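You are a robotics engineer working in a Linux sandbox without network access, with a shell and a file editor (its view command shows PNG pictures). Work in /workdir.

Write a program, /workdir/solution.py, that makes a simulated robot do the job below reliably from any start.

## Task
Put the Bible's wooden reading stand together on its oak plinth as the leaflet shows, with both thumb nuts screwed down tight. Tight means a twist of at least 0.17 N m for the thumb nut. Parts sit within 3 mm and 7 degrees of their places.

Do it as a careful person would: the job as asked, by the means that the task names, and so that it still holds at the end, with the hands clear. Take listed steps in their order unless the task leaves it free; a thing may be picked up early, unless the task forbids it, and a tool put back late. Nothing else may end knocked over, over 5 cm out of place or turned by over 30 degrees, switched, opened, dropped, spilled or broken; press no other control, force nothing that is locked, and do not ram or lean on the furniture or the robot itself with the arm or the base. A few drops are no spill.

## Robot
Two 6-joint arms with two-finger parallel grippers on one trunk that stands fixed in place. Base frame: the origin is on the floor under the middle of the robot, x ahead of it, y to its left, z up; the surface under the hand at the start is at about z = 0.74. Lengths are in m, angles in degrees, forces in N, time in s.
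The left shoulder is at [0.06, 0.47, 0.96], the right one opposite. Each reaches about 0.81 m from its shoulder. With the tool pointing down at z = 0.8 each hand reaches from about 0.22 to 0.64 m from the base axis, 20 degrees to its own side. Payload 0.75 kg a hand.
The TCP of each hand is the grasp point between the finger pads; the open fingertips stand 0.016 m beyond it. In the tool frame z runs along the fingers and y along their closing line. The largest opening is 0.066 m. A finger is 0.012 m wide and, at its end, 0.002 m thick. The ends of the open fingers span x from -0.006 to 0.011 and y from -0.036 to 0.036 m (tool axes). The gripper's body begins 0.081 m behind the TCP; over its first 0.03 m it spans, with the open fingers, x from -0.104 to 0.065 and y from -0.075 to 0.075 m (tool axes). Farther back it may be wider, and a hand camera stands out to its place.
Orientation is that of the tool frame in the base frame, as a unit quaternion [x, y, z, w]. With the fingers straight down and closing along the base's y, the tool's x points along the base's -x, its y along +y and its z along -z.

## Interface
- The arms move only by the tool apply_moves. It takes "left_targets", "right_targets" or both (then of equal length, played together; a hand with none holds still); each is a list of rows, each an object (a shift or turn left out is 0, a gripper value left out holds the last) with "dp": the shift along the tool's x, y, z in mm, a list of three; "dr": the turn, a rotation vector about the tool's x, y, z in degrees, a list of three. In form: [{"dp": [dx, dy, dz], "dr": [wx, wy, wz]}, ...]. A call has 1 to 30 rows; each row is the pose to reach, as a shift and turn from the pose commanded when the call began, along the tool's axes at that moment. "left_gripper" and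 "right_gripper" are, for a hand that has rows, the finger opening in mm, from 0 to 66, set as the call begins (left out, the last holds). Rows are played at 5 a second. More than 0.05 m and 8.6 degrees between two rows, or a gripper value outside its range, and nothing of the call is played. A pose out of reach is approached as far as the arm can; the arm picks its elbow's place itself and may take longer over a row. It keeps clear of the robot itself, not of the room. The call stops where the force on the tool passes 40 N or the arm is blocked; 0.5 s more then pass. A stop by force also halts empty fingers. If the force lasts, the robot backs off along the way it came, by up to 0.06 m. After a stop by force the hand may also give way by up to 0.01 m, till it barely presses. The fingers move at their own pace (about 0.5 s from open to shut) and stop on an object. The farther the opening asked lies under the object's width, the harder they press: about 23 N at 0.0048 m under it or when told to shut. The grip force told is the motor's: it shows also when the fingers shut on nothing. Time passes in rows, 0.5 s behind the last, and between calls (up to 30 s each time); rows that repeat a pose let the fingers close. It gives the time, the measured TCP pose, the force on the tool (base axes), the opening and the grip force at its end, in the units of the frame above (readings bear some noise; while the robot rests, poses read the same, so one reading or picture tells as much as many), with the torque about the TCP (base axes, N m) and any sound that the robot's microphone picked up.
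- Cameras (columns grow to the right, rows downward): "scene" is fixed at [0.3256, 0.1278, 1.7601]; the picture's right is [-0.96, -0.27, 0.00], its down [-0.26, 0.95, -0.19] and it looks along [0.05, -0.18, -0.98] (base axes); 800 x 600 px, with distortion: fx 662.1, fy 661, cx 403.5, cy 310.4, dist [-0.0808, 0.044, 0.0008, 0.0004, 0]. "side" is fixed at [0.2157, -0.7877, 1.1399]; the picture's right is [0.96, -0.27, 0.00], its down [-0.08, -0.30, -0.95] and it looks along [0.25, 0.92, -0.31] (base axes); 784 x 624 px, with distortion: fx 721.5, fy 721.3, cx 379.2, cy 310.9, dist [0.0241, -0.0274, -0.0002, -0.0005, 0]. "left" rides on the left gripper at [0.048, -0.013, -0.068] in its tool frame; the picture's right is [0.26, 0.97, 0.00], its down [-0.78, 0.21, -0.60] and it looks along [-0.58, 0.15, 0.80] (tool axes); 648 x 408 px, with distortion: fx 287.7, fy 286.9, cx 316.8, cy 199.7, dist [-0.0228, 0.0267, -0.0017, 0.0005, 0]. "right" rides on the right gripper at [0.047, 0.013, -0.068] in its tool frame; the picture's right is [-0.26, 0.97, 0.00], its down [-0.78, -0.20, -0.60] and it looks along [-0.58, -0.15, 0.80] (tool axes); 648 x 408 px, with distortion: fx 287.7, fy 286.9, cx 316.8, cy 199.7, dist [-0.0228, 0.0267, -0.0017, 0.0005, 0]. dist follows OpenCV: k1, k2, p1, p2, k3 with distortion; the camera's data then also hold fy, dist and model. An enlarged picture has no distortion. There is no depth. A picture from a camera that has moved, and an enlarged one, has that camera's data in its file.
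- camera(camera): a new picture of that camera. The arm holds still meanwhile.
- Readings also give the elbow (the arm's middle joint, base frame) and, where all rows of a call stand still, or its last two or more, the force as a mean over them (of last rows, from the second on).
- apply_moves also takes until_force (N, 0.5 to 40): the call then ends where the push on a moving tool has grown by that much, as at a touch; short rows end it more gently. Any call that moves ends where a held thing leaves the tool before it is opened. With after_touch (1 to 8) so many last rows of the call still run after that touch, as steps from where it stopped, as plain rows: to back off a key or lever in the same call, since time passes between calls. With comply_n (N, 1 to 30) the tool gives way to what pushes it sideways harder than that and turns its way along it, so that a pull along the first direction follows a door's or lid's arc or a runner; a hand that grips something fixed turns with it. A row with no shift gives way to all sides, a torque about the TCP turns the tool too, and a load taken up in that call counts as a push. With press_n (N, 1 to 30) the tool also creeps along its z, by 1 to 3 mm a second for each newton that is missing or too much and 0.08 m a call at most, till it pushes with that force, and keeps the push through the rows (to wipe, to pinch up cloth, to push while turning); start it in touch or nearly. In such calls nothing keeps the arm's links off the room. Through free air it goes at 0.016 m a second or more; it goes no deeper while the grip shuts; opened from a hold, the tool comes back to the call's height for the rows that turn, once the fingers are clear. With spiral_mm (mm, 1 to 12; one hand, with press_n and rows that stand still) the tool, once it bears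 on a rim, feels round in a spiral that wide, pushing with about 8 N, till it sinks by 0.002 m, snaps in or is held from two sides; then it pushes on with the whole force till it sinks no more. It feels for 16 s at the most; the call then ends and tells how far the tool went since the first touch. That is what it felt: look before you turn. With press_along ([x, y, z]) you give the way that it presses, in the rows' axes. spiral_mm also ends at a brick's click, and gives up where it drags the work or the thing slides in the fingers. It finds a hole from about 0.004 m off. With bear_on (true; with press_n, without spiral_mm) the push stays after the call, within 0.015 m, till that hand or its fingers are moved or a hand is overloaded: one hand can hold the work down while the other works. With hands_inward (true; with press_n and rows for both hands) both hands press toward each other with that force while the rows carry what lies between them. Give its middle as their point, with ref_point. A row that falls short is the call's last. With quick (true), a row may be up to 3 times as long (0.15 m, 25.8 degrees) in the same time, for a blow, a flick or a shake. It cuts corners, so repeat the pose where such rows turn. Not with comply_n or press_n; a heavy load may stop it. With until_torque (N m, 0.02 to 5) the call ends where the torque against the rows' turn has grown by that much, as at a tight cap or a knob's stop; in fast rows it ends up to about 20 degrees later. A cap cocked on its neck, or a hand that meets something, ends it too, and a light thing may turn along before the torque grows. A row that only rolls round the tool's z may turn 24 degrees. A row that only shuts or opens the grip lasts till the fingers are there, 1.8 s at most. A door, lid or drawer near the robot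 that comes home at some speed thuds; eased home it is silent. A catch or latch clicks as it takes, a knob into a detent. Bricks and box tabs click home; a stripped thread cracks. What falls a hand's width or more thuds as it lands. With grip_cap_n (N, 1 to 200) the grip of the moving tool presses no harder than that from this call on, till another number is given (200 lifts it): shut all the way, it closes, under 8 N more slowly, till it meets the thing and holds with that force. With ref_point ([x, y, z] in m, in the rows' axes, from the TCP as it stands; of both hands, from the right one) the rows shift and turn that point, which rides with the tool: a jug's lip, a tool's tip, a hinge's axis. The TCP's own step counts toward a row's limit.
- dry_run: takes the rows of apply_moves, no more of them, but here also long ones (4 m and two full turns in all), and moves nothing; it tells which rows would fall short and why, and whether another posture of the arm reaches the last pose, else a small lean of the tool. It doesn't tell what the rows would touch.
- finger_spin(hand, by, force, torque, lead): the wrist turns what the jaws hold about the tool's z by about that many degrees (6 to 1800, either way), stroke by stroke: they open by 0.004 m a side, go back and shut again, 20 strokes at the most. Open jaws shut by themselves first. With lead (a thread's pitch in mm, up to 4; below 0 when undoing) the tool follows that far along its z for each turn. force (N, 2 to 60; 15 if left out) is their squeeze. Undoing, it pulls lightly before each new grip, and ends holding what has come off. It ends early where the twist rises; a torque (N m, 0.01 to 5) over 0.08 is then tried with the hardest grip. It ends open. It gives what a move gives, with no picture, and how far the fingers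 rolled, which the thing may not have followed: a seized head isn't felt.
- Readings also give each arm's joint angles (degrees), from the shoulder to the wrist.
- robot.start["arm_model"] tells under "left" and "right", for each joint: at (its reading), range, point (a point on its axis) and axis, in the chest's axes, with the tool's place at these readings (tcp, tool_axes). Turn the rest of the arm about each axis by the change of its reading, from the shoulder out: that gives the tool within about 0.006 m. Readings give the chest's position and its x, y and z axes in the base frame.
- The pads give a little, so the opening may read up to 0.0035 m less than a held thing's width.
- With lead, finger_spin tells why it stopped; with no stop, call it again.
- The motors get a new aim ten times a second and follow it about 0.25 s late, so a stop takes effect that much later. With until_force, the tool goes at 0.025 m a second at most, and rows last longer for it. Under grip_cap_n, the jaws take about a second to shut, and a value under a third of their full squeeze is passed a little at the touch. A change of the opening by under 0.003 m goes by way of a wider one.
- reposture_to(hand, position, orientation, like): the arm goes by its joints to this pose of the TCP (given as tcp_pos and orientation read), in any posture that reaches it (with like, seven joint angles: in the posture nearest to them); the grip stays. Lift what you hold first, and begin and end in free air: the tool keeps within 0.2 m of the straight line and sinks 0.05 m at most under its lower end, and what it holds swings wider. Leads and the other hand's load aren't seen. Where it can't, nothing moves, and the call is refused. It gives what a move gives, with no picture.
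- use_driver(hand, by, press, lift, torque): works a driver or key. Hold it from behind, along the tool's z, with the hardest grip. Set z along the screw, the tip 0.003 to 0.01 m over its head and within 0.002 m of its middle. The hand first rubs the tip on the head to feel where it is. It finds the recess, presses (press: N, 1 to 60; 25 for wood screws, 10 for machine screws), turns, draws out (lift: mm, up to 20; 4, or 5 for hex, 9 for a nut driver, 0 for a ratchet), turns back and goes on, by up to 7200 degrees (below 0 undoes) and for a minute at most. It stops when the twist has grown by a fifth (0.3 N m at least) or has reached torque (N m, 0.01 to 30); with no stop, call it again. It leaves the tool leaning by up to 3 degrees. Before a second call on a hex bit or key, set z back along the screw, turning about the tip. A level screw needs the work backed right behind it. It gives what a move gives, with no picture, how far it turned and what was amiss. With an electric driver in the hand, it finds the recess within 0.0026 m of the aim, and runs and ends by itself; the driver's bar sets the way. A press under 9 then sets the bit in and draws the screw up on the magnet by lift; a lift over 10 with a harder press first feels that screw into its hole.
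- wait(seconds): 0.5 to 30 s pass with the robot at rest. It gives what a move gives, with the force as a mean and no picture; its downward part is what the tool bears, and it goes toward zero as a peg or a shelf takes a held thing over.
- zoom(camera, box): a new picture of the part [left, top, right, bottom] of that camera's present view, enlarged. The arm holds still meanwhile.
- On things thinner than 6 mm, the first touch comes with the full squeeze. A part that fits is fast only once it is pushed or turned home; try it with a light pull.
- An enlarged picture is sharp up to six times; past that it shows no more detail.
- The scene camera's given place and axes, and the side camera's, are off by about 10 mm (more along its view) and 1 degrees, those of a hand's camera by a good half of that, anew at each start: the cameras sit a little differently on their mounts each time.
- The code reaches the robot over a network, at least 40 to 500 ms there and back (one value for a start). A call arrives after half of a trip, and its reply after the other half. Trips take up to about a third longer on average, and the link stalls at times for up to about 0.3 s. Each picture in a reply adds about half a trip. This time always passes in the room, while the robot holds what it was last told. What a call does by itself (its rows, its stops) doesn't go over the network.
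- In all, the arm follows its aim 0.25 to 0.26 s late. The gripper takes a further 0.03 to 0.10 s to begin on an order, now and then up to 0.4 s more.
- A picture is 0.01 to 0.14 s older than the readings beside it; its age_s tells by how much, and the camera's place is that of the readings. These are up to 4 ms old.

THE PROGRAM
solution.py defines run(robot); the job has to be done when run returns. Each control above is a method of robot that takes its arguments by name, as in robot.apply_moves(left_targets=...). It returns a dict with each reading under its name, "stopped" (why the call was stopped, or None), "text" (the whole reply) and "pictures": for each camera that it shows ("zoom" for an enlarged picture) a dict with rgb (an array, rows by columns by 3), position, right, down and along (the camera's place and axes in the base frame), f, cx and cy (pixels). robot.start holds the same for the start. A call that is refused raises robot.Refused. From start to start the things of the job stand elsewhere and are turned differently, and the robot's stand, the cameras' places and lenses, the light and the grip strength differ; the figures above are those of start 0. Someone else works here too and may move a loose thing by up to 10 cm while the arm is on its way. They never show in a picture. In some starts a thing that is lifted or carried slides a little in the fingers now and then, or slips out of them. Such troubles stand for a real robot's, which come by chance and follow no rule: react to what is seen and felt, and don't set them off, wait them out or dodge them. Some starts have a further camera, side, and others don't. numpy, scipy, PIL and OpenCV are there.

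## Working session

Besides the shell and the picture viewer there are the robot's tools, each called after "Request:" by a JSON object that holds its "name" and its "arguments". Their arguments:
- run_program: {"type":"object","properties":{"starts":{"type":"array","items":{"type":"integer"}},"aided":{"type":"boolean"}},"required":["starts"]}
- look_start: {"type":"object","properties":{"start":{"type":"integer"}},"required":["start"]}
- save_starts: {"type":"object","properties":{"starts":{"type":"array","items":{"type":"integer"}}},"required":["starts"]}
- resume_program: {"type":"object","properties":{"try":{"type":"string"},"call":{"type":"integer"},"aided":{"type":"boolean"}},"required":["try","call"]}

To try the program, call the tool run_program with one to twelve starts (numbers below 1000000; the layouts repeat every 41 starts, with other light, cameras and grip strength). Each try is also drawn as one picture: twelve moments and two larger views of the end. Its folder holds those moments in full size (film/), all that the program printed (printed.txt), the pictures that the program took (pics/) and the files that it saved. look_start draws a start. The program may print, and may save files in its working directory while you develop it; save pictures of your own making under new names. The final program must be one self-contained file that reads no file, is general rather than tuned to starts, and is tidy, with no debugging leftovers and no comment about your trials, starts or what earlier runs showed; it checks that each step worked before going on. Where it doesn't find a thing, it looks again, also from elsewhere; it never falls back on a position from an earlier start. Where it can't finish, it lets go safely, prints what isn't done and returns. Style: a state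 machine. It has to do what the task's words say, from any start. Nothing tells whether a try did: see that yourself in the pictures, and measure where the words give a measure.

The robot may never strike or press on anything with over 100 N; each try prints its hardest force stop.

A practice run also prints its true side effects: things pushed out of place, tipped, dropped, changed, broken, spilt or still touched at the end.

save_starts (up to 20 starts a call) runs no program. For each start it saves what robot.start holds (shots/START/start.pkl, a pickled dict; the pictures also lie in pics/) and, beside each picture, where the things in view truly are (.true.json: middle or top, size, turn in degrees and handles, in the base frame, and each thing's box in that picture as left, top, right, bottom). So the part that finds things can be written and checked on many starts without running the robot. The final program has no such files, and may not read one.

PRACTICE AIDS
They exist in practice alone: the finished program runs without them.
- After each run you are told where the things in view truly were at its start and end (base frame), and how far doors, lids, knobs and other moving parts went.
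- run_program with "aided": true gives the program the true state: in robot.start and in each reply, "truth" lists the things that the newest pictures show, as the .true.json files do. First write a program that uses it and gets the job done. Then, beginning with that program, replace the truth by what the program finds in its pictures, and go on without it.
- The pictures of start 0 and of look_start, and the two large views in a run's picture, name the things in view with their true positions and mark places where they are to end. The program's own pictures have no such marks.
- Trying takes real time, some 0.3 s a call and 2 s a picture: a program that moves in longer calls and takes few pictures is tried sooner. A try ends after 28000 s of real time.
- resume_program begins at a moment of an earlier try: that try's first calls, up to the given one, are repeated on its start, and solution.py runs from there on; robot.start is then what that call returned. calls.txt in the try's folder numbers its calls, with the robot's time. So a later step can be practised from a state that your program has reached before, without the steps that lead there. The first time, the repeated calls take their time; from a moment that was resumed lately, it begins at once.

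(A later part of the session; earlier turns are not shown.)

View /tmp/m.png

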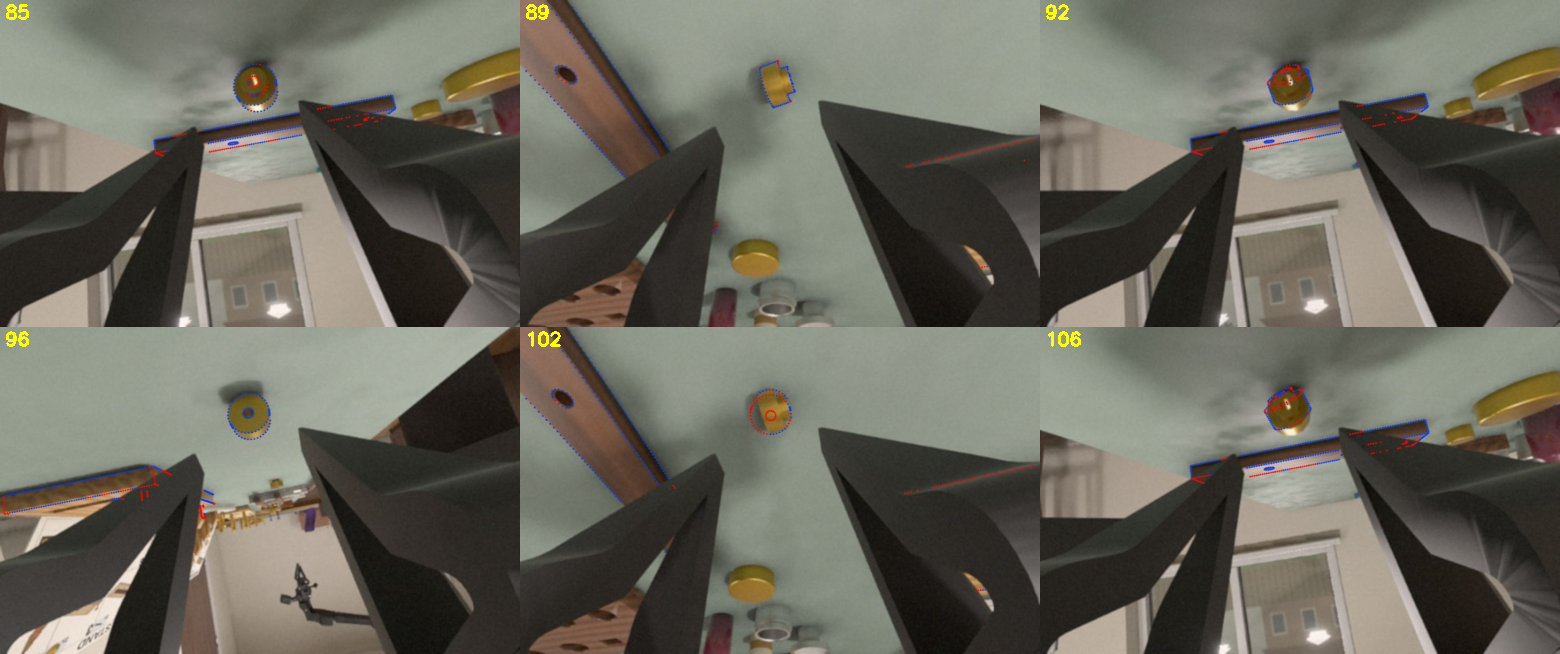

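```bash
cd /workdir; cat src/i_moves.py
```

```text
# ------------------------------------------------------------------- moves

class Trouble(Exception):
    """A step did not come out as it should."""


class Hands:
    """The moves of the job, each guided by the hand's camera and checked."""

    def __init__(self, world):
        self.world = world

    def gripped(self, arm):
        """Whether the fingers have shut on something of the width that their grasp is meant for."""
        return -5 * MM < arm.opening - arm.grasp.width < 3.5 * MM

    def expect(self, arm, stopped=None):
        load = self.world.load(arm)
        if load and arm.opening < 3 * MM:
            raise Trouble(f"the {load.kind.name} has left the {arm.name} hand")
        if stopped:
            raise Trouble(f"the {arm.name} arm was {stopped}")

    def move(self, arm, pose, pace=0.5, **options):
        self.expect(arm, arm.move(pose, pace, **options))

    def see(self, arm, thing, above=False, again=False):
        """Looks at a thing. One that has been seen just before may now be out of sight, but not gainsaid."""
        self.world.look(arm, thing, above)
        shown = any(each.shown for each in [thing] + self.world.riders(thing))
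        if not (shown or thing.carrier is arm or (again and not thing.gainsaid)):
            raise Trouble(f"the {arm.name} camera does not show the {thing.kind.name} where it should be")

    def travel(self, arm, target, opening=None, stay_up=False):
        """Goes to a pose: up till there is room, across, and down."""
        world, load = self.world, self.world.load(arm)
        room = Room(world, hands=[world.other(arm)])
        points = hand_points(max(arm.opening, opening or 0))
        if load:
            points = np.vstack([points, carry(load.local, load.shape.skin(8 * MM))])

        def above(pose):
            heights = [raised(pose, height) for height in np.arange(0, 0.3, 0.01)]
            return next((each for each in heights if room.roomy(each, points)), pose)

        def clear(joints):
            return room.gap(carry(arm.pose_at(joints), points), ROOMY) > 0.8 * ROOMY

        rise, end = above(arm.pose), above(target)
        first, last = arm.joints_for(rise), arm.joints_for(end)
        count = 2 + int(np.abs(last - first)[:5].max() / (1.5 * DEG) + abs(last - first)[5] / (8 * DEG))
        crossing, up = np.linspace(first, last, count), np.array([0, -1, 0, 0, 1, 0]) * DEG
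        lifts = np.array([next((lift for lift in range(30) if clear(joints + lift * up)), 30) for joints in crossing])
        offsets = np.abs(np.subtract.outer(np.arange(count), np.arange(count)))
        lifts = (lifts - np.maximum(offsets - 3, 0)).max(1)
        if apart(arm.pose, arm.pose_at(first + lifts[0] * up))[0] > 5 * MM:
            self.expect(arm, arm.follow(arm.straight(rise) + [first + lifts[0] * up], 0.6))
        self.expect(arm, arm.follow(crossing + np.outer(lifts, up), 0.8 if load else 1.0, opening=opening))
        if apart(arm.pose, target)[0] > 8 * MM and not stay_up:
            self.move(arm, target, 0.6)

    def retire(self, arm):
        """Takes an empty hand out of the way and out of sight; one with a load only rises clear."""
        if self.world.load(arm):
            self.travel(arm, arm.pose, stay_up=True)
        elif apart(arm.pose, arm.rest)[0] > 0.03:
            self.travel(arm, arm.rest)

    def clear_away(self):
        for arm in self.world.arms:
            self.retire(arm)

    def home_in(self, arm, pose):
        """Goes the last millimetres to a pose, but does not stay pressing on what the fingertips meet."""
        for back in (4 * MM, MM, 0, 0):
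            if arm.borne or (not back and apart(arm.pose, pose)[0] < 1.8 * MM):
                break
            self.expect(arm, arm.play([arm.joints_for(backed(pose, back))] * 2))
        if arm.borne:
            self.expect(arm, arm.play([arm.joints_for(raised(arm.pose, MM))] * 2, 0))

    def approach(self, thing, hold, distance=0.06):
        """Brings the open hand in front of a hold on a thing, and looks at it."""
        world, arm = self.world, hold.arm
        self.travel(arm, backed(thing.pose @ hold.way @ hold.grasp.pose, distance), hold.grasp.opening)
        if thing.kind is nut_kind and not thing.held:
            world.look(arm, thing)
            thing.proved = Finder(world, world.view, arm).prove(thing)
            if not thing.proved:
                raise Trouble("no thumb nut is where one seemed to be")
        self.see(arm, thing, thing.kind.seen_from_above, again=thing.held)

    def close_on(self, thing, hold):
        """Goes in to a hold on a thing and shuts the hand; gives the thing's pose in the hand."""
        arm, tool = hold.arm, hold.way @ hold.grasp.pose
        self.move(arm, backed(thing.pose @ tool, 0.022), 0.4)
        self.see(arm, thing, again=True)
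        self.move(arm, backed(thing.pose @ tool, 0.008), 0.4)
        self.home_in(arm, thing.pose @ tool)
        if apart(arm.pose, thing.pose @ tool)[0] > 6 * MM:
            raise Trouble(f"the {arm.name} hand does not get to the {thing.kind.name}")
        arm.grasp = hold.grasp
        arm.grip(0)
        if not self.gripped(arm):
            raise Trouble(f"the {arm.name} hand has not got the {thing.kind.name}")
        off = inverse(thing.pose @ tool) @ arm.pose
        return inverse(hold.grasp.pose @ frame(turn(turn_vector(off[:3, :3]) * EY), off[:3, 3] * (1, 0, 1)))

    def ease(self, arm):
        """Takes the push off whatever the hand bears on."""
        arm.play([arm.joints] * 2, 0)

    def let_go(self, arm, back=0.05):
        self.ease(arm)
        arm.grip(arm.grasp.opening)
        arm.grasp = None
        self.move(arm, backed(arm.pose, back), 0.3)

    def pick(self, thing, hold):
        local = self.close_on(thing, hold)
        thing.carrier, thing.local, thing.freedom = hold.arm, local, IN_HAND
        self.move(hold.arm, raised(hold.arm.pose, thing.kind.joint.entry + 0.015), 0.2)
        self.see(hold.arm, thing)

    def hand_over(self, thing, pose, taker):
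        giver = thing.carrier
        self.travel(giver, pose @ inverse(thing.local))
        self.see(giver, thing)
        self.approach(thing, taker, 0.08)
        local = self.close_on(thing, taker)
        thing.carrier, thing.local = taker.arm, local
        self.let_go(giver, 0.09)
        taker.arm.grip(0)
        self.expect(taker.arm)
        self.retire(giver)
        self.see(taker.arm, thing)

    def lower(self, thing, goal, heights, learn=0.0):
        """Leads a held part through these heights over its goal; tells at what height it ended."""
        arm = thing.carrier
        path = [arm.joints_for(raised(goal, height) @ inverse(thing.local)) for height in heights]
        self.expect(arm, arm.play(path + path[-1:], learn))
        return thing.pose[2, 3] - goal[2, 3]

    def lay_down(self, thing, goal):
        arm = thing.carrier
        self.travel(arm, raised(goal, 0.02) @ inverse(thing.local))
        self.see(arm, thing)
        self.lower(thing, goal, (0.012, 0.008), 0.6)
        for height in np.arange(4, -12, -3) * MM:
            if self.lower(thing, goal, [height]) > height + 3 * MM:
                break
        flat = flat_pose(*thing.pose[:2, 3], goal[2, 3], heading((thing.pose @ inverse(goal))[:3, 0]))
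        thing.carrier, thing.local, thing.freedom = None, flat @ frame(goal[:3, :3]), ON_TABLE
        self.let_go(arm)
        self.see(arm, thing)

    def insert(self, thing, plinth, seat):
        """Puts a held part down into its seat on the plinth, and tries anew where it does not go in."""
        arm, joint = thing.carrier, thing.kind.joint
        self.travel(arm, raised(plinth.pose @ seat, joint.entry + 0.02) @ inverse(thing.local))
        self.see(arm, plinth, thing.kind.seen_from_above)
        first = thing.local
        for count, aim in enumerate(joint.aims):
            self.move(arm, raised(plinth.pose @ seat, joint.entry + 0.009) @ inverse(thing.local), 0.3)
            self.see(arm, plinth, thing.kind.seen_from_above, again=True)
            slid, turned = apart(shift(*PADS), thing.local @ inverse(first) @ shift(*PADS))
            if count and (slid > 6 * MM or turned > 8 * DEG):
                raise Trouble(f"the {thing.kind.name} has slid in the fingers")
            goal = plinth.pose @ shift(*aim) @ seat
            for height in (6, 4.5, 3, 2.5, 2, 2):
                self.lower(thing, goal, [joint.entry + height * MM], 0.6)
                if height <= 3 and length(thing.pose[:2, 3] - goal[:2, 3]) < 0.7 * MM:
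                    break
            if self.sink(thing, goal, count < joint.spirals) and length((thing.pose - goal)[:2, 3]) < joint.play:
                self.world.find_in_hand(arm, self.world.hand_view(arm))
                rise = (thing.points(8 * MM) - carry(goal, thing.shape.skin(8 * MM)))[:, 2].max()
                if rise < joint.home + 3 * MM and misfit(thing, shift(*(thing.pose - goal)[:2, 3]) @ goal) < 1.6:
                    return
            self.move(arm, raised(arm.pose, goal[2, 3] + joint.entry + 0.009 - thing.pose[2, 3]), 0.25)
        raise Trouble(f"the {thing.kind.name} does not go into its place")

    def sink(self, thing, goal, feel):
        """Lowers a part from just over its seat, and may feel it in from the rim; tells whether it went in."""
        joint = thing.kind.joint
        for top in np.arange(joint.entry + 2 * MM, 0, -joint.stride):
            bottom = max(top - joint.stride, -2.5 * MM)
            height = self.lower(thing, goal, np.linspace(top, bottom, 4)[1:])
            entered = height < joint.entry - 7 * MM
            if height > max(bottom + joint.lag + entered * 3 * MM, joint.home):
                if feel:
                    self.lower(thing, goal, [height - MM])
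                    thing.carrier.feel_in(7, 3.5)
                    self.expect(thing.carrier)
                return thing.pose[2, 3] - goal[2, 3] < joint.home
        return self.lower(thing, goal, (-3 * MM, -4.5 * MM)) < joint.home

    def slide(self, plinth, hold, poses):
        """Pinches the plinth's end and draws it over the table through these poses."""
        arm, tool = hold.arm, hold.way @ hold.grasp.pose
        self.approach(plinth, hold)
        self.close_on(plinth, hold)
        height = arm.pose[2, 3]
        for pose in poses:
            target = pose @ tool
            target[2, 3] = height
            start, count = arm.pose, 1 + int(apart(arm.pose, target)[0] / 0.05)
            for k in range(count):
                before = arm.pose
                self.move(arm, between(start, target, (k + 1) / count), 0.25)
                plinth.put(shift(*(arm.pose - before)[:2, 3]) @ plinth.pose)
                self.see(arm, plinth, above=True)
        self.let_go(arm)
        self.see(arm, plinth, above=True)

    def screw(self, arm, nut, seat):
        """Turns a nut that sits on its stud down stroke by stroke; gives the twist that it ends with."""
        grasp, plinth = nut_kind.grasps[0], nut.carrier
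        start, end = 165 * DEG * arm.side, -165 * DEG * arm.side
        nut.local, twist = raised(seat, max(0.0, nut.local[2, 3] - seat[2, 3])), 0.0
        for stroke in range(12):
            self.expect(arm, arm.roll(start))
            if stroke % 2 == 0:
                self.see(arm, nut)
            height = max(0.0, nut.local[2, 3] - seat[2, 3])
            centred = frame(DOWN, (plinth.pose @ raised(seat, height) @ grasp.pose)[:3, 3])
            joints = np.r_[arm.joints_for(centred)[:5], start]
            for _ in range(3):
                if apart(arm.pose, arm.pose_at(joints))[0] > 1.5 * MM:
                    self.expect(arm, arm.play([joints] * 2))
            arm.grasp = grasp
            arm.grip(0)
            if not self.gripped(arm):
                raise Trouble("the fingers do not find the thumb nut")
            if arm.roll(end, 0.9 * MM, (23 if height > 4 * MM else 12) * DEG, until_torque=0.16):
                twist = max(twist, self.tighten(arm, end))
            if not self.gripped(arm):
                raise Trouble("the thumb nut has slipped from the fingers")
            nut.local = raised(nut.local, -min(0.9 * MM, height))
            arm.grip(0.036)
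            if twist > TIGHT + 0.04:
                break
        self.let_go(arm, 0.03)
        return twist

    def tighten(self, arm, end):
        """Turns on in small steps till the twist is ample or the pads slip; gives the most that it reached."""
        readings, peak = [0.0], 0.0
        while peak < AMPLE and len(readings) < 26 and abs(arm.joints[5]) < abs(end) + 8 * DEG and self.gripped(arm):
            arm.roll(arm.command[5] - arm.side * (3 if readings[-1] < 0.05 else 1.2) * DEG)
            readings.append(arm.twist)
            peak = max(peak, np.mean(readings[-2:]))
        return peak - WRIST_FRICTION


# Twists in N m: what the job asks, the reading to stop at, and the wrist's own share in it.
TIGHT, AMPLE, WRIST_FRICTION = 0.17, 0.37, 0.06


def misfit(thing, goal):
    """How far a part is from its goal, with 1 for 3 mm or 5 degrees."""
    off, middle, axis = inverse(goal) @ thing.pose, thing.shape.skin().mean(0), thing.kind.axis
    if axis is None:
        angle = min(apart(way, off)[1] for way in thing.kind.alike)
    else:
        cosine = axis @ off[:3, :3] @ axis
        angle = np.arccos(np.clip(abs(cosine) if thing.kind is rail_kind else cosine, -1, 1))
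    return max(length(carry(off, middle) - middle) / (3 * MM), angle / (5 * DEG))
```

```bash
cd /workdir; cat src/f_world.py
```

```text
# ------------------------------------------------------------------- world

ON_TABLE = ((3, 3, 0), (0, 0, 1.5))
IN_SEAT = ((1.5, 1.5, 0.5), (1, 1, 1))
ASKEW = ((2.5, 2.5, 1.5), (3, 3, 1.5))
IN_HAND = ((2.5, 0.5, 2.5), (1, 3.5, 1))
PADS = np.array([3.5, 0, 8]) * MM  # where the fingers bear on a part, in the tool frame


class Thing:
    """A thing on the table, or carried by a hand or by another thing."""

    def __init__(self, kind, pose):
        self.kind, self.shape = kind, kind.shape
        self.carrier, self.local, self.freedom = None, pose, ON_TABLE
        self.support, self.seen, self.colour = 0.0, 0.0, 0.0
        self.proved = self.sized_up = False

    @property
    def pose(self):
        return self.local if self.carrier is None else self.carrier.pose @ self.local

    @property
    def held(self):
        return isinstance(self.carrier, Arm)

    @property
    def shown(self):
        """Whether the last look bore it out."""
        return self.seen > 6 and self.support > 0.45 and self.colour > 0.3

    @property
    def gainsaid(self):
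        """Whether the last look had its place in sight and did not bear it out."""
        return self.seen > 6 and not self.shown

    def put(self, pose):
        self.local = pose if self.carrier is None else inverse(self.carrier.pose) @ pose

    def attach(self, carrier, freedom):
        """From now on it moves with the carrier, and is that unsure (mm, degrees) along the carrier's axes."""
        pose = self.pose
        self.carrier, self.freedom = carrier, freedom
        self.put(pose)

    def slack(self, widen=1):
        millimetres, degrees = np.array(self.freedom) * widen
        if self.carrier is None:
            return Slack(self.pose[:3, 3], millimetres, degrees)
        pivot = carry(self.carrier.pose, PADS) if self.held else self.pose[:3, 3]
        return Slack(pivot, millimetres, degrees, self.carrier.pose[:3, :3])

    def points(self, spacing=2 * MM):
        return carry(self.pose, self.shape.skin(spacing))


class World:
    """The arms and the things, kept in step with what the cameras show."""

    def __init__(self, robot):
        self.robot = robot
        self.arms = self.left, self.right = Arm(robot, "left"), Arm(robot, "right")
        self.things, self.decoys, self.clutter = [], [], Clutter()
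        self.ground = np.ones(MAP_SIZE, bool)  # where missing things may be
        self.scene, self.scene_error, self.scene_known = None, np.eye(4), False

    def other(self, arm):
        return self.left if arm is self.right else self.right

    def all(self, kind):
        return [thing for thing in self.things if thing.kind is kind]

    def missing(self, kind):
        return max(0, NEEDED[kind] - len(self.all(kind)))

    def add(self, kind, pose):
        self.things.append(Thing(kind, pose))
        return self.things[-1]

    def forget(self, thing):
        self.things = [each for each in self.things if thing not in (each, each.carrier)]

    def load(self, arm):
        return next((thing for thing in self.things if thing.carrier is arm), None)

    def riders(self, holder):
        return [thing for thing in self.things if thing.carrier is holder]

    def scene_view(self):
        picture = self.robot.camera(camera="scene")["pictures"]["scene"]
        self.scene = View(picture, self.scene_error @ camera_pose(picture))
        self.scene.mat = self.scene.mat_tone()
        return self.scene

    def close_view(self, point, half):
        """An enlarged picture of the scene camera round a point, if that is in its field."""
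        size, middle = self.scene.size, self.scene.project(point)
        if not self.scene.inside(middle):
            return None
        halves = size / size.min() * half * self.scene.focal[0] / length(point - self.scene.pose[:3, 3])
        halves = np.clip(halves, size / 12, size / 2)
        middle = np.clip(middle, halves, size - halves)
        box = [int(value) for value in (*(middle - halves), *(middle + halves))]
        picture = self.robot.zoom(camera="scene", box=box)["pictures"]["zoom"]
        return View(picture, self.scene_error @ camera_pose(picture), mat=self.scene.mat)

    def hand_view(self, arm):
        picture = arm.picture()
        return View(picture, arm.pose @ arm.mount, mat=arm.mat)

    def relief(self, things):
        """The height of these things over the table, cell by cell."""
        heights = np.zeros(MAP_SIZE, np.float32)
        for points in (thing.points() for thing in things):
            np.maximum.at(heights, cells(points), points[:, 2] - TABLE)
        return heights

    def hiding(self, arm=None, slacks=None):
        """The parts of both arms that may hide things from a hand's camera or from the scene camera."""
        bodies = []
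        for each in self.arms:
            chain = slacks[each] if slacks else ()
            bodies += each.bodies(chain, 1.2 * MM)[:1] if each is arm else each.bodies(chain)
        return bodies

    def calibrate(self, arm):
        """Finds the hand camera's place on its mount from the outlines of the fingers."""
        pictures = []
        for opening in (0.02, WIDE):
            arm.grip(opening)
            read = arm.read
            pictures.append((arm.picture(), finger_shape(arm.opening)))
            arm.told_mount = between(arm.told_mount, inverse(read) @ camera_pose(pictures[-1][0]), 0.35)
        arm.mat = View(pictures[-1][0]).mat_tone()
        mount = nominal_mount(arm.side)
        for start in [ORIGIN] + [sign * 1.5 * axis for axis in np.eye(3) for sign in (1, -1)]:
            slack = Slack(mount[:3, 3], np.array([4.5, 3.5, 6.5]), 0.5)
            slack.value[:3] = start
            sights = [(View(picture, mount, [slack]), [Body(shape, np.eye(4))]) for picture, shape in pictures]
            fit(sights, 60)
            if min(bodies[0].support for _, bodies in sights) > 0.7:
                arm.mount = sights[0][0].pose
                return True
        return False

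    def calibrate_scene(self, anchors):
        """Finds the scene camera's height and lean from things that are known to lie on the table."""
        views = [self.close_view(thing.pose[:3, 3], 0.16) for thing in anchors]
        error = Slack(self.scene.pose[:3, 3], np.array([8, 8, 14]), np.array([0.8, 0.8, 0.1]))
        slacks = {thing: [Slack(thing.pose[:3, 3], np.array([20, 20, 0]), np.array([0, 0, 2]))]
                  for thing in self.things if thing.carrier is None}
        bodies = {thing: Body(thing.shape, thing.pose, slacks[thing.carrier or thing]) for thing in self.things}
        for view in views:
            view.slacks = [error]
        fit([(view, list(bodies.values()) + self.hiding()) for view in views], 12)
        self.scene_known = all(bodies[thing].support > 0.5 for thing in anchors)
        if self.scene_known:
            self.scene_error = error.motion() @ self.scene_error
            self.scene.guess = error.motion() @ self.scene.guess
            for thing in slacks:
                thing.put(bodies[thing].pose)

    def look(self, arm, target=None, above=False, radius=24):
        """Corrects the hand and all that its camera shows; tells whether the target was borne out.

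        With above, the scene camera's picture of the target is taken in too; with no arm, that camera alone.
        """
        views = [self.hand_view(arm)] if arm else []
        if (above and self.scene_known) or not arm:
            views += filter(None, [self.close_view(target.pose[:3, 3], 0.17)])
        views = views or [self.scene_view()]
        load = arm and self.load(arm)
        needed = {thing: 1 for thing in (target, load) if thing}
        slacks, bodies = self.match(arm, views, radius, needed)
        if load and load.gainsaid:
            self.find_in_hand(arm, views[0])
        if any(thing.gainsaid for thing in needed):
            needed = {thing: 3 if thing.gainsaid and thing is not load else 1 for thing in needed}
            slacks, bodies = self.match(arm, views, radius * max(needed.values()) ** 0.7, needed)
        shown = [thing for thing in bodies if thing.shown]
        if arm and sum(thing.seen for thing in shown if thing.carrier is not arm) > 25:
            for each in self.arms:
                if each is arm or self.load(each) in shown:
                    each.learn(slacks[each][0])
        for thing in shown:
            guess = bodies[thing].guess
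            thing.local = rigid(thing.local @ inverse(guess) @ slacks[thing][0].motion() @ guess)
        self.view = views[0]
        return target is None or target.shown

    def find_in_hand(self, arm, view):
        """Finds where a held part is between the fingers, even if it has slid or turned a good way."""
        load, view = self.load(arm), copy.copy(view)
        view.slacks = []
        others = [Body(thing.shape, thing.pose, measured=False) for thing in self.things if thing is not load]
        others += self.hiding(arm)

        def rated(pose, bonus=0.0):
            body = Body(load.shape, pose, [load.slack(1.3)])
            fit([(view, [body] + others)], 24)
            return bonus + body.seen * body.support / (body.seen + 4), body.pose

        marks = [rated(load.pose, 0.12)]
        if marks[0][0] < 0.72:
            material = load.shape.material
            credit = np.select([view.covered([body for body in others if body.shape.material in (material, BLACK)]),
                                view.shows(material), view.materials < WHITE], [0, 1, -1], 0)
            pads, steps = carry(arm.pose, PADS), np.linspace(-24, 24, 9) * MM
            poses = [shift(*arm.pose[:3, :3] @ (x, 0, z)) @ spin(arm.pose[:3, 1], degrees * DEG, pads) @ load.pose
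                     for x in steps for z in steps for degrees in range(-30, 31, 10)]
            poses += [load.pose @ shift(x) for x in np.arange(-0.1, 0.1, 0.008)]
            poses = [pose for pose in poses if load.shape.distance(carry(inverse(pose), [pads])) < 4 * MM
                     and load.shape.distance(carry(inverse(pose), [view.pose[:3, 3]])) > 12 * MM]
            poses.sort(key=lambda pose: -credit[view.covered([Body(load.shape, pose)])].sum())
            marks += map(rated, poses[:5])
        mark, pose = max(marks, key=lambda each: each[0])
        if mark > 0.42:
            load.put(rigid(pose))

    def match(self, arm, views, radius, widened):
        """Fits all things that are near to the views, and once more without those that do not fit."""
        eye = views[0].pose[:3, 3]
        near = [thing for thing in self.things if any(
            view.inside(view.project(thing.points(10 * MM)), -10).any() for view in views)]
        doubted = [thing for thing in near if thing not in widened
                   and np.linalg.norm(thing.points(10 * MM) - eye, axis=1).min() > 0.16 + 1.3 * (eye[2] - TABLE)]
        for thing in self.things:
            thing.support = thing.seen = thing.colour = 0.0
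        for _ in range(2):
            slacks = {None: [], **{each: [each.slack()] for each in self.arms}}
            for thing in sorted(self.things, key=lambda thing: isinstance(thing.carrier, Thing)):
                slacks[thing] = [thing.slack(widened.get(thing, 1))] + slacks[thing.carrier]
            bodies = {thing: Body(thing.shape, thing.pose, slacks[thing], thing not in doubted) for thing in near}
            views[0].slacks = slacks[arm]
            sights = [(view, list(bodies.values()) + self.hiding(arm if view is views[0] else None, slacks))
                      for view in views]
            fit(sights, int(radius))
            measured = [thing for thing in near if thing not in doubted]
            for thing in measured:
                body = bodies[thing]
                thing.support, thing.seen = body.support, body.seen
                thing.colour = max(view.colour_match(body, [other for other in shown if other is not body])
                                   for view, shown in sights)
            wrong = [thing for thing in measured if thing.seen > 12 and not thing.shown and thing not in widened]
            if not wrong:
                break
            doubted += wrong
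        return slacks, bodies
```

```bash
cd /workdir; cat src/g_find.py
```

```text
# ---------------------------------------------------------- finding things

WORK_MIDDLE, WORK_BOUNDS = np.array([0.46, -0.08]), ((0.18, 0.74), (-0.7, 0.42))


def sightings(view, known, shape, rest, load):
    """Poses at which the picture, laid flat on the table, shows the shape's outline in its colour."""
    skin = carry(rest, shape.skin())
    size = np.linalg.norm(skin[:, :2], axis=1).max()
    step = np.clip(size / 12, 1.2 * MM, 3 * MM)
    border, ring = int(size / step) + 5, int(round(6 * MM / step))
    xs, ys = np.meshgrid(*(np.arange(low - border * step, high + border * step, step) for low, high in WORK_BOUNDS),
                         indexing="ij")
    ground = np.stack([xs, ys, np.full_like(xs, TABLE + 0.6 * skin[:, 2].max())], -1)
    alike = [body for body in known if body.shape.material in (shape.material, BLACK)]
    credit = np.select([view.covered(alike, 1) | (view.materials == BLACK), view.shows(shape.material),
                        np.isin(view.materials, [each.material for each in load]),
                        (view.materials != MAT) & bool(load), view.covered(known)], [0.3, 1.0, 0.55, 0.35, 0.15], 0.0)
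    flat = view.read(credit, ground, 0.3).astype(np.float32)
    inner = (slice(border, -border),) * 2
    xs, ys, found = xs[inner], ys[inner], []
    round_about = 0.1 if np.ptp(skin[:, :2], axis=0).min() > 1.9 * size else 2 * np.pi if shape is SIDE else np.pi
    for sector in np.array_split(np.arange(0, round_about, 4 * DEG if size > 0.04 else 10 * DEG), 4 if load else 1):
        best, yaws = np.zeros_like(xs), np.zeros_like(xs)
        for yaw in sector:
            outline = np.zeros((2 * border + 1,) * 2, np.uint8)
            outline[tuple((carry(spin(EZ, yaw), skin)[:, :2] / step).round().astype(int).T + border)] = 1
            outline = cv2.morphologyEx(outline, cv2.MORPH_CLOSE, np.ones((3, 3), np.uint8))
            around = grown(outline, ring) - outline
            score = cv2.filter2D(flat, -1, (outline / outline.sum() - around / around.sum()).astype(np.float32))[inner]
            yaws[score > best], best = yaw, np.maximum(score, best)
        for _ in range(6):
            k = np.unravel_index(best.argmax(), best.shape)
            found.append((float(best[k]), flat_pose(xs[k], ys[k], TABLE, yaws[k])))
            offsets = carry(inverse(found[-1][1]), np.stack([xs, ys, xs], -1))[..., :2]
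            best[np.all(np.abs(offsets) < np.abs(skin[:, :2]).max(0) + 4 * MM, axis=-1)] = 0
    return sorted((each for each in found if each[0] > 0.33), key=lambda each: -each[0])[:10]


def come_to_rest(shape, flat, heights, eye):
    """The pose in which a shape that seems from eye to lie flat on the table lies on a relief."""
    skin, pose = shape.skin(5 * MM), flat
    middle = carry(flat, skin.mean(0))
    slopes = np.array(list(itertools.product(np.linspace(-0.7, 0.7, 71), repeat=2)))
    for _ in range(2):
        points = carry(flat, skin)
        needed = TABLE + heights[cells(carry(pose, skin))] - points[:, 2]
        lifts = (needed - slopes @ (points - middle)[:, :2].T).max(1)
        best = np.argmin(lifts + 2 * MM * np.abs(slopes).sum(1))
        rise = max(0.0, lifts[best]) * (eye - middle) / (eye - middle)[2]
        pose = shift(*rise) @ spin(np.cross(np.r_[slopes[best], 0], EZ), 1, middle) @ flat
    return pose


def has_bore(view, pose):
    """Whether a nut at this pose shows a dark hole, which a cap or a lid does not; from the side none does."""
    facing = unit(carry(inverse(pose), view.pose[:3, 3]))[2]
    angles = np.arange(12) * np.pi / 6
    out = np.stack([np.cos(angles), np.sin(angles), 0 * angles], -1)
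    light = tones(view.rgb)[..., 2]
    hole, face = (view.read(light, carry(pose, (15 * (facing > 0) * EZ + radius * out) * MM), 0) for radius in (1.8, 6))
    return abs(facing) < 0.3 or np.median(face) - np.percentile(hole, 20) > 0.2


def footing(kind, pose):
    """How unsure (mm, degrees) the pose of a part is that lies like this."""
    yaw = max(1.5, 6 * MM / np.ptp(kind.shape.skin(), axis=0).max() / DEG)
    level = any(rest[2, :3] @ pose[2, :3] > np.cos(1.5 * DEG) for rest in kind.rests)
    return ((3, 3, 0), (0, 0, yaw)) if level else ((3, 3, 1.5), (2, 2, yaw))


class Finder:
    """Looks for things in a view, and adds those that its edges and colours bear out to the world."""

    def __init__(self, world, view, arm=None):
        self.world, self.view, self.arm = world, view, arm

    def known(self):
        things = [Body(thing.shape, thing.pose, measured=False) for thing in self.world.things]
        return things + self.world.hiding(self.arm)

    def nearer(self, point, shape):
        half = 0.07 if np.ptp(shape.skin(), axis=0).max() < 0.1 else 0.16
        return self.view if self.arm else self.world.close_view(point, half) or self.view

    def rate(self, view, shape, pose, freedom, seats=()):
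        """Fits a shape to the view, with what its seats seem to hold; gives a mark and the pose."""
        slack, others, view = Slack(pose[:3, 3], *np.array(freedom)), self.known(), copy.copy(view)
        if not (self.arm or self.world.scene_known):
            view.guess, view.slacks = view.pose, [Slack(ORIGIN, 12 * EZ, 0)]
        seated = [Body(each, pose @ seat, [slack]) for each, seat in seats]
        bodies = [Body(shape, pose, [slack])] + [body for body in seated if view.colour_match(body, others) > 0.25]
        radius = 12 * MM * view.focal[0] / length(pose[:3, 3] - view.pose[:3, 3])
        fit([(view, bodies + others)], int(np.clip(radius, 10, 40)))
        support = sum(body.seen * body.support for body in bodies) / (sum(body.seen for body in bodies) + 4)
        colour = view.colour_match(bodies[0], bodies[1:] + others)
        filled = sum(body.support > 0.4 for body in bodies[1:])
        if colour < 0.4 or (shape is NUT and not has_bore(view, bodies[0].pose)):
            return 0.0, pose
        return support + (-0.12 if seats and not filled else 0.04 * filled), bodies[0].pose

    def find(self, kind, seats=()):
        """The poses at which the view shows things of a kind that are not known yet, the likeliest first."""
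        options = [(score, flat, rest) for rest in (kind.rests[::3] if kind is nut_kind else kind.rests)
                   for score, flat in sightings(self.view, self.known(), kind.shape, rest, [each for each, _ in seats])
                   if self.world.ground[cells(flat[:3, 3])]]
        ways = {plinth_kind: turns(EZ, 2), block_kind: turns(EZ, 2), peg_kind: turns(EZ, 2),
                cradle_kind: turns(EZ, 4)[:2]}.get(kind, [np.eye(4)])
        tried = [thing.pose for thing in self.world.decoys if thing.kind is kind]
        for _, flat, _ in sorted(options, key=lambda option: 0.5 * length(option[1][:2, 3] - WORK_MIDDLE) - option[0]):
            if any(length((flat - each)[:2, 3]) < 20 * MM for each in tried):
                continue
            tried.append(flat)
            view = self.nearer(flat[:3, 3], kind.shape)
            near = [each @ way @ rest for _, each, rest in options if apart(flat, each)[0] < 20 * MM for way in ways]
            flats = self.nut_poses(flat) if kind is nut_kind else near
            guesses = [pose for each in flats for pose in self.lies(kind, each)]
            mark, pose = self.likeliest(view, kind, guesses, seats)
            if mark > 0.56:
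                yield pose

    def likeliest(self, view, kind, guesses, seats=()):
        """The best mark and pose that come of these guesses; of two that are alike, the earlier."""
        best = 0.0, None
        for guess in guesses:
            rated = self.rate(view, kind.shape, guess, 2 * np.array(footing(kind, guess)), seats)
            best = rated if rated[0] > best[0] + 0.01 else best
        return best

    def nut_poses(self, flat):
        """The ways in which a nut may lie at a place; it can have fallen and tipped only where the mat was free."""
        level, tipped = nut_kind.rests[:2], nut_kind.rests[2:]
        if distances(~self.world.clutter.floor)[cells(flat[:3, 3])] < 12 * MM:
            tipped = []
        return [flat @ rest for rest in level] + [flat @ way @ rest for rest in tipped for way in turns(EZ, 8)]

    def lies(self, kind, flat):
        """The ways in which a part may lie: on the table, or on the things that it overlaps."""
        poses = [flat]
        resting = [thing for thing in self.world.things if not thing.held]
        heights = cv2.erode(self.world.relief(resting), np.ones((2, 2)))
        for cap in (0.021, 0.033, 0.2) if kind not in HOLDERS else ():
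            pose = come_to_rest(kind.shape, flat, np.where(heights > cap, 0.018, heights), self.view.pose[:3, 3])
            if all(apart(pose, other)[0] > 2 * MM for other in poses):
                poses.append(pose)
        return poses

    def fill(self, holder):
        """Adds the missing parts that stand in the seats of a holder."""
        world, view = self.world, self.nearer(holder.pose[:3, 3] + 0.03 * EZ, RAIL)
        for kind, seat in holder.kind.seats:
            taken = any(apart(thing.pose, holder.pose @ seat)[0] < 15 * MM for thing in world.all(kind))
            if world.missing(kind) and not taken:
                freedom, least = (ASKEW, 0.55) if holder.kind is plinth_kind else (((2.5, 2.5, 0), (0, 0, 1)), 0.4)
                mark, pose = self.rate(view, kind.shape, holder.pose @ seat, freedom)
                if mark > least:
                    world.add(kind, pose).attach(holder, IN_SEAT)

    def take_stock(self):
        """Finds all that is still missing, as far as this view shows it."""
        world = self.world
        for kind in HOLDERS:
            if not world.all(kind):
                seats = [(each.shape, seat) for each, seat in kind.seats if kind is not plinth_kind]
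                for pose in itertools.islice(self.find(kind, seats), 1):
                    floor = footprint(world.add(kind, pose).points(), CELL)
                    for thing in world.things:
                        if thing.carrier is None and thing.kind not in HOLDERS and floor[cells(thing.points())].any():
                            world.forget(thing)
        for holder in (holder for kind in HOLDERS[::-1] for holder in world.all(kind)):
            if any(world.missing(kind) for kind, _ in holder.kind.seats):
                self.fill(holder)
        for kind in NEEDED:
            if kind not in HOLDERS and (world.all(block_kind) or kind not in (side_kind, peg_kind)):
                for pose in itertools.islice(self.find(kind), world.missing(kind)):
                    world.add(kind, pose).freedom = footing(kind, pose)

    def follow(self, holder):
        """Finds a holder that has been moved, with all that it carries; tells whether it did."""
        world, things = self.world, self.world.things
        seats = [(rider.shape, rider.local) for rider in world.riders(holder)]
        world.forget(holder)
        pose = next((pose for pose in self.find(holder.kind, seats) if apart(pose, holder.pose)[0] < 0.16), None)
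        world.things = things
        if pose is not None:
            holder.put(pose)
        return pose is not None

    def prove(self, nut):
        """Tells whether a thing shows to be a nut from close by, and finds out how it lies."""
        things = self.world.things
        self.world.forget(nut)
        foot = shift(*carry(nut.pose, 7.5 * MM * EZ)[:2], max(nut.points()[:, 2].min(), TABLE))
        mark, pose = self.likeliest(self.view, nut_kind, [nut.pose] + self.nut_poses(foot))
        self.world.things = things
        if mark > 0.45:
            nut.put(pose)
            nut.freedom = footing(nut_kind, pose)
        return mark > 0.45


class Tracer:
    """Looks for a part that may lie in any way, even lean on others, in several views of one place."""

    STEP, SIZE = 4 * MM, (80, 80, 56)

    def __init__(self, world, kind, place, views):
        known = [Body(thing.shape, thing.pose, measured=False) for thing in world.things]
        self.kind, self.place, self.alike = kind, place, world.all(kind)
        self.sights = [(view, known + hiding) for view, hiding in views]
        self.eyes = np.array([view.pose[:3, 3] for view, _ in views])
        self.corner = np.r_[place[:2] - self.STEP * self.SIZE[0] / 2, TABLE - 3 * self.STEP]
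        self.grid = self.corner + self.STEP * np.indices(self.SIZE).reshape(3, -1).T
        self.barred = self.grid[:, 2] < TABLE - MM + cv2.erode(world.clutter.heights, np.ones((9, 9)))[cells(self.grid)]
        self.random, skin = np.random.default_rng(1), kind.shape.skin(4 * MM)
        self.middle, self.sizes = skin.mean(0), np.ptp(skin, axis=0)
        self.skin = self.random.permutation(skin)[:200] - self.middle
        for view, _ in views:
            view.guess, view.slacks = view.pose, []

    def credit(self, view, others):
        """How much a view speaks for the part's being at each point of the grid."""
        material = self.kind.shape.material
        reach, behind, _ = cast(view.pose[:3, 3], self.grid, others)
        shows = view.read(view.shows(material), self.grid, -1)
        credit = np.select([self.barred, (shows < 0) | (reach < 1), shows == 0, behind == material],
                           [-2, 0, -1.5, 0.2], 1).reshape(self.SIZE)
        credit[[0, -1]] = credit[:, [0, -1]] = credit[:, :, -1] = -2
        return credit.astype(np.float32)

    def scores(self, credits, spots, turned):
        """How much of the pictures the part would explain with its middle at these spots, turned like this."""
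        axes, rays = turned.as_matrix(), spots[:, None] - self.eyes
        points = self.skin @ axes.transpose(0, 2, 1) + spots[:, None]
        index = np.ravel_multi_index(((points - self.corner) / self.STEP).round().astype(int).T, self.SIZE, "clip")
        areas = np.linalg.norm(unit(rays) @ axes / self.sizes, axis=-1)
        nearness = np.sum((self.place - self.eyes) ** 2, -1) / np.sum(rays ** 2, -1)
        return np.sum(areas * nearness * credits[index].mean(0), 1)

    def guesses(self, credits):
        """A few poses that have climbed from random starts to where they explain the most."""
        spots = self.grid[np.argsort(-gaussian_filter(credits.sum(-1), 2).ravel())[:3000]]
        turned, poses = Rotation.from_quat(self.random.normal(size=(len(spots), 4))), []
        for blur in (1.5, 1.0, 0.5):
            blurred = gaussian_filter(credits, (blur, blur, blur, 0)).reshape(len(self.grid), -1)
            best = self.scores(blurred, spots, turned)
            for reach in np.geomspace(4 * blur, blur / 2, 40):
                shifts, twists = reach * self.random.normal(size=(2, len(spots), 3))
                tried = spots + 2 * MM * shifts, Rotation.from_rotvec(3 * DEG * twists) * turned
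                scores = self.scores(blurred, *tried)
                gain = scores > best
                spots[gain], turned[gain], best[gain] = tried[0][gain], tried[1][gain], scores[gain]
            kept = np.argsort(-best)[:len(best) // 3]
            spots, turned = spots[kept], turned[kept]
        for axes, spot in zip(turned.as_matrix(), spots):
            pose = frame(axes, spot) @ shift(*-self.middle)
            if all(misfit(Thing(self.kind, pose), other) > 4 for other in poses):
                poses.append(pose)
        return poses[:7]

    def rate(self, guess):
        """Fits the part's edges to all the views; gives a mark and the pose."""
        body = Body(self.kind.shape, guess, [Slack(carry(guess, self.middle), 5, 5)])
        for view, _ in self.sights:
            view.slacks = [Slack(ORIGIN, 0.7, 0)]
        fit([(view, [body] + others) for view, others in self.sights], 20)
        new = all(misfit(thing, body.pose) > 3 for thing in self.alike)
        return new * body.seen * body.support / (body.seen + 4), body.pose

    def find(self):
        """The part's pose, if the views bear one out."""
        kind, credits = self.kind, np.stack([self.credit(*sight) for sight in self.sights], -1)
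        guesses = self.guesses(credits) + self.guesses(credits.clip(-0.4))
        mark, pose = max(map(self.rate, guesses), key=lambda rated: rated[0])
        ways = [np.eye(4)] if kind.axis is None else turns(kind.axis, 180)
        pose = max((rigid(pose @ way) for way in ways), key=lambda each: each[2, :3] @ kind.rests[0][2, :3])
        gap = carry(pose, kind.shape.skin())[:, 2].min() - TABLE
        return raised(pose, -gap if gap < 3 * MM else 0) if mark > (0.4 if kind is peg_kind else 0.58) else None


# ------------------------------------------------------------- free space

CELL = 2 * MM
MAP_CORNER, MAP_SIZE = np.array([0.08, -0.9]), np.array([440, 840])
CELL_PLACES = np.stack(np.meshgrid(*(corner + CELL * np.arange(count) for corner, count in zip(MAP_CORNER, MAP_SIZE)),
                                   indexing="ij"), -1)


def cells(points):
    return tuple(np.clip(np.round((points[..., :2] - MAP_CORNER) / CELL).astype(int), 0, MAP_SIZE - 1).T)


def footprint(points, margin):
    mask = np.zeros(MAP_SIZE, np.uint8)
    mask[cells(points)] = 1
    return grown(mask, int(margin / CELL)) > 0


def distances(area):
    return CELL * cv2.distanceTransform((~area).astype(np.uint8), cv2.DIST_L2, 3)


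class Clutter:
    """Everything on the table that is not part of the job, as what is left where no view shows the mat."""

    LEVELS = np.arange(0.002, 0.25, 0.01)

    def __init__(self):
        self.filled = np.ones((len(self.LEVELS), *(MAP_SIZE // 2)), bool)
        self.floor, self.heights = np.zeros(MAP_SIZE, bool), np.zeros(MAP_SIZE, np.float32)

    def carve(self, view, things, hiding):
        eye = view.pose[:3, 3]
        known = view.covered([Body(thing.shape, thing.pose) for thing in things], 3)
        free = ((view.materials == MAT) | known) & ~view.covered(hiding, 2)
        free = cv2.erode(cv2.medianBlur(free.astype(np.uint8), 5), np.ones((2, 2), np.uint8)) > 0
        places = CELL_PLACES[::2, ::2]
        for filled, level in zip(self.filled, self.LEVELS):
            points = np.c_[places[filled], np.full(filled.sum(), TABLE + level)]
            steep = eye[2] - points[:, 2] > 0.45 * np.linalg.norm(points[:, :2] - eye[:2], axis=1)
            filled[filled] = ~(view.read(free, points, False) & steep)
        blocked = cv2.morphologyEx(self.filled[0].astype(np.uint8), cv2.MORPH_OPEN, np.ones((3, 3), np.uint8))
        self.floor = np.kron(blocked == 0, np.ones((2, 2), bool))
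        blocked[:int(np.median(np.argmin(blocked, axis=0)[blocked.min(0) == 0])) + 4] = 0
        inner = 2 * CELL * cv2.distanceTransform(blocked, cv2.DIST_L2, 3)
        carved = 0.01 * (1 + np.cumprod(self.filled, axis=0).sum(0))
        heights = blocked * np.minimum(carved, np.minimum(0.1 + inner, 10 * grown(inner, 6)))
        self.heights = np.kron(heights, np.ones((2, 2))).astype(np.float32)
```

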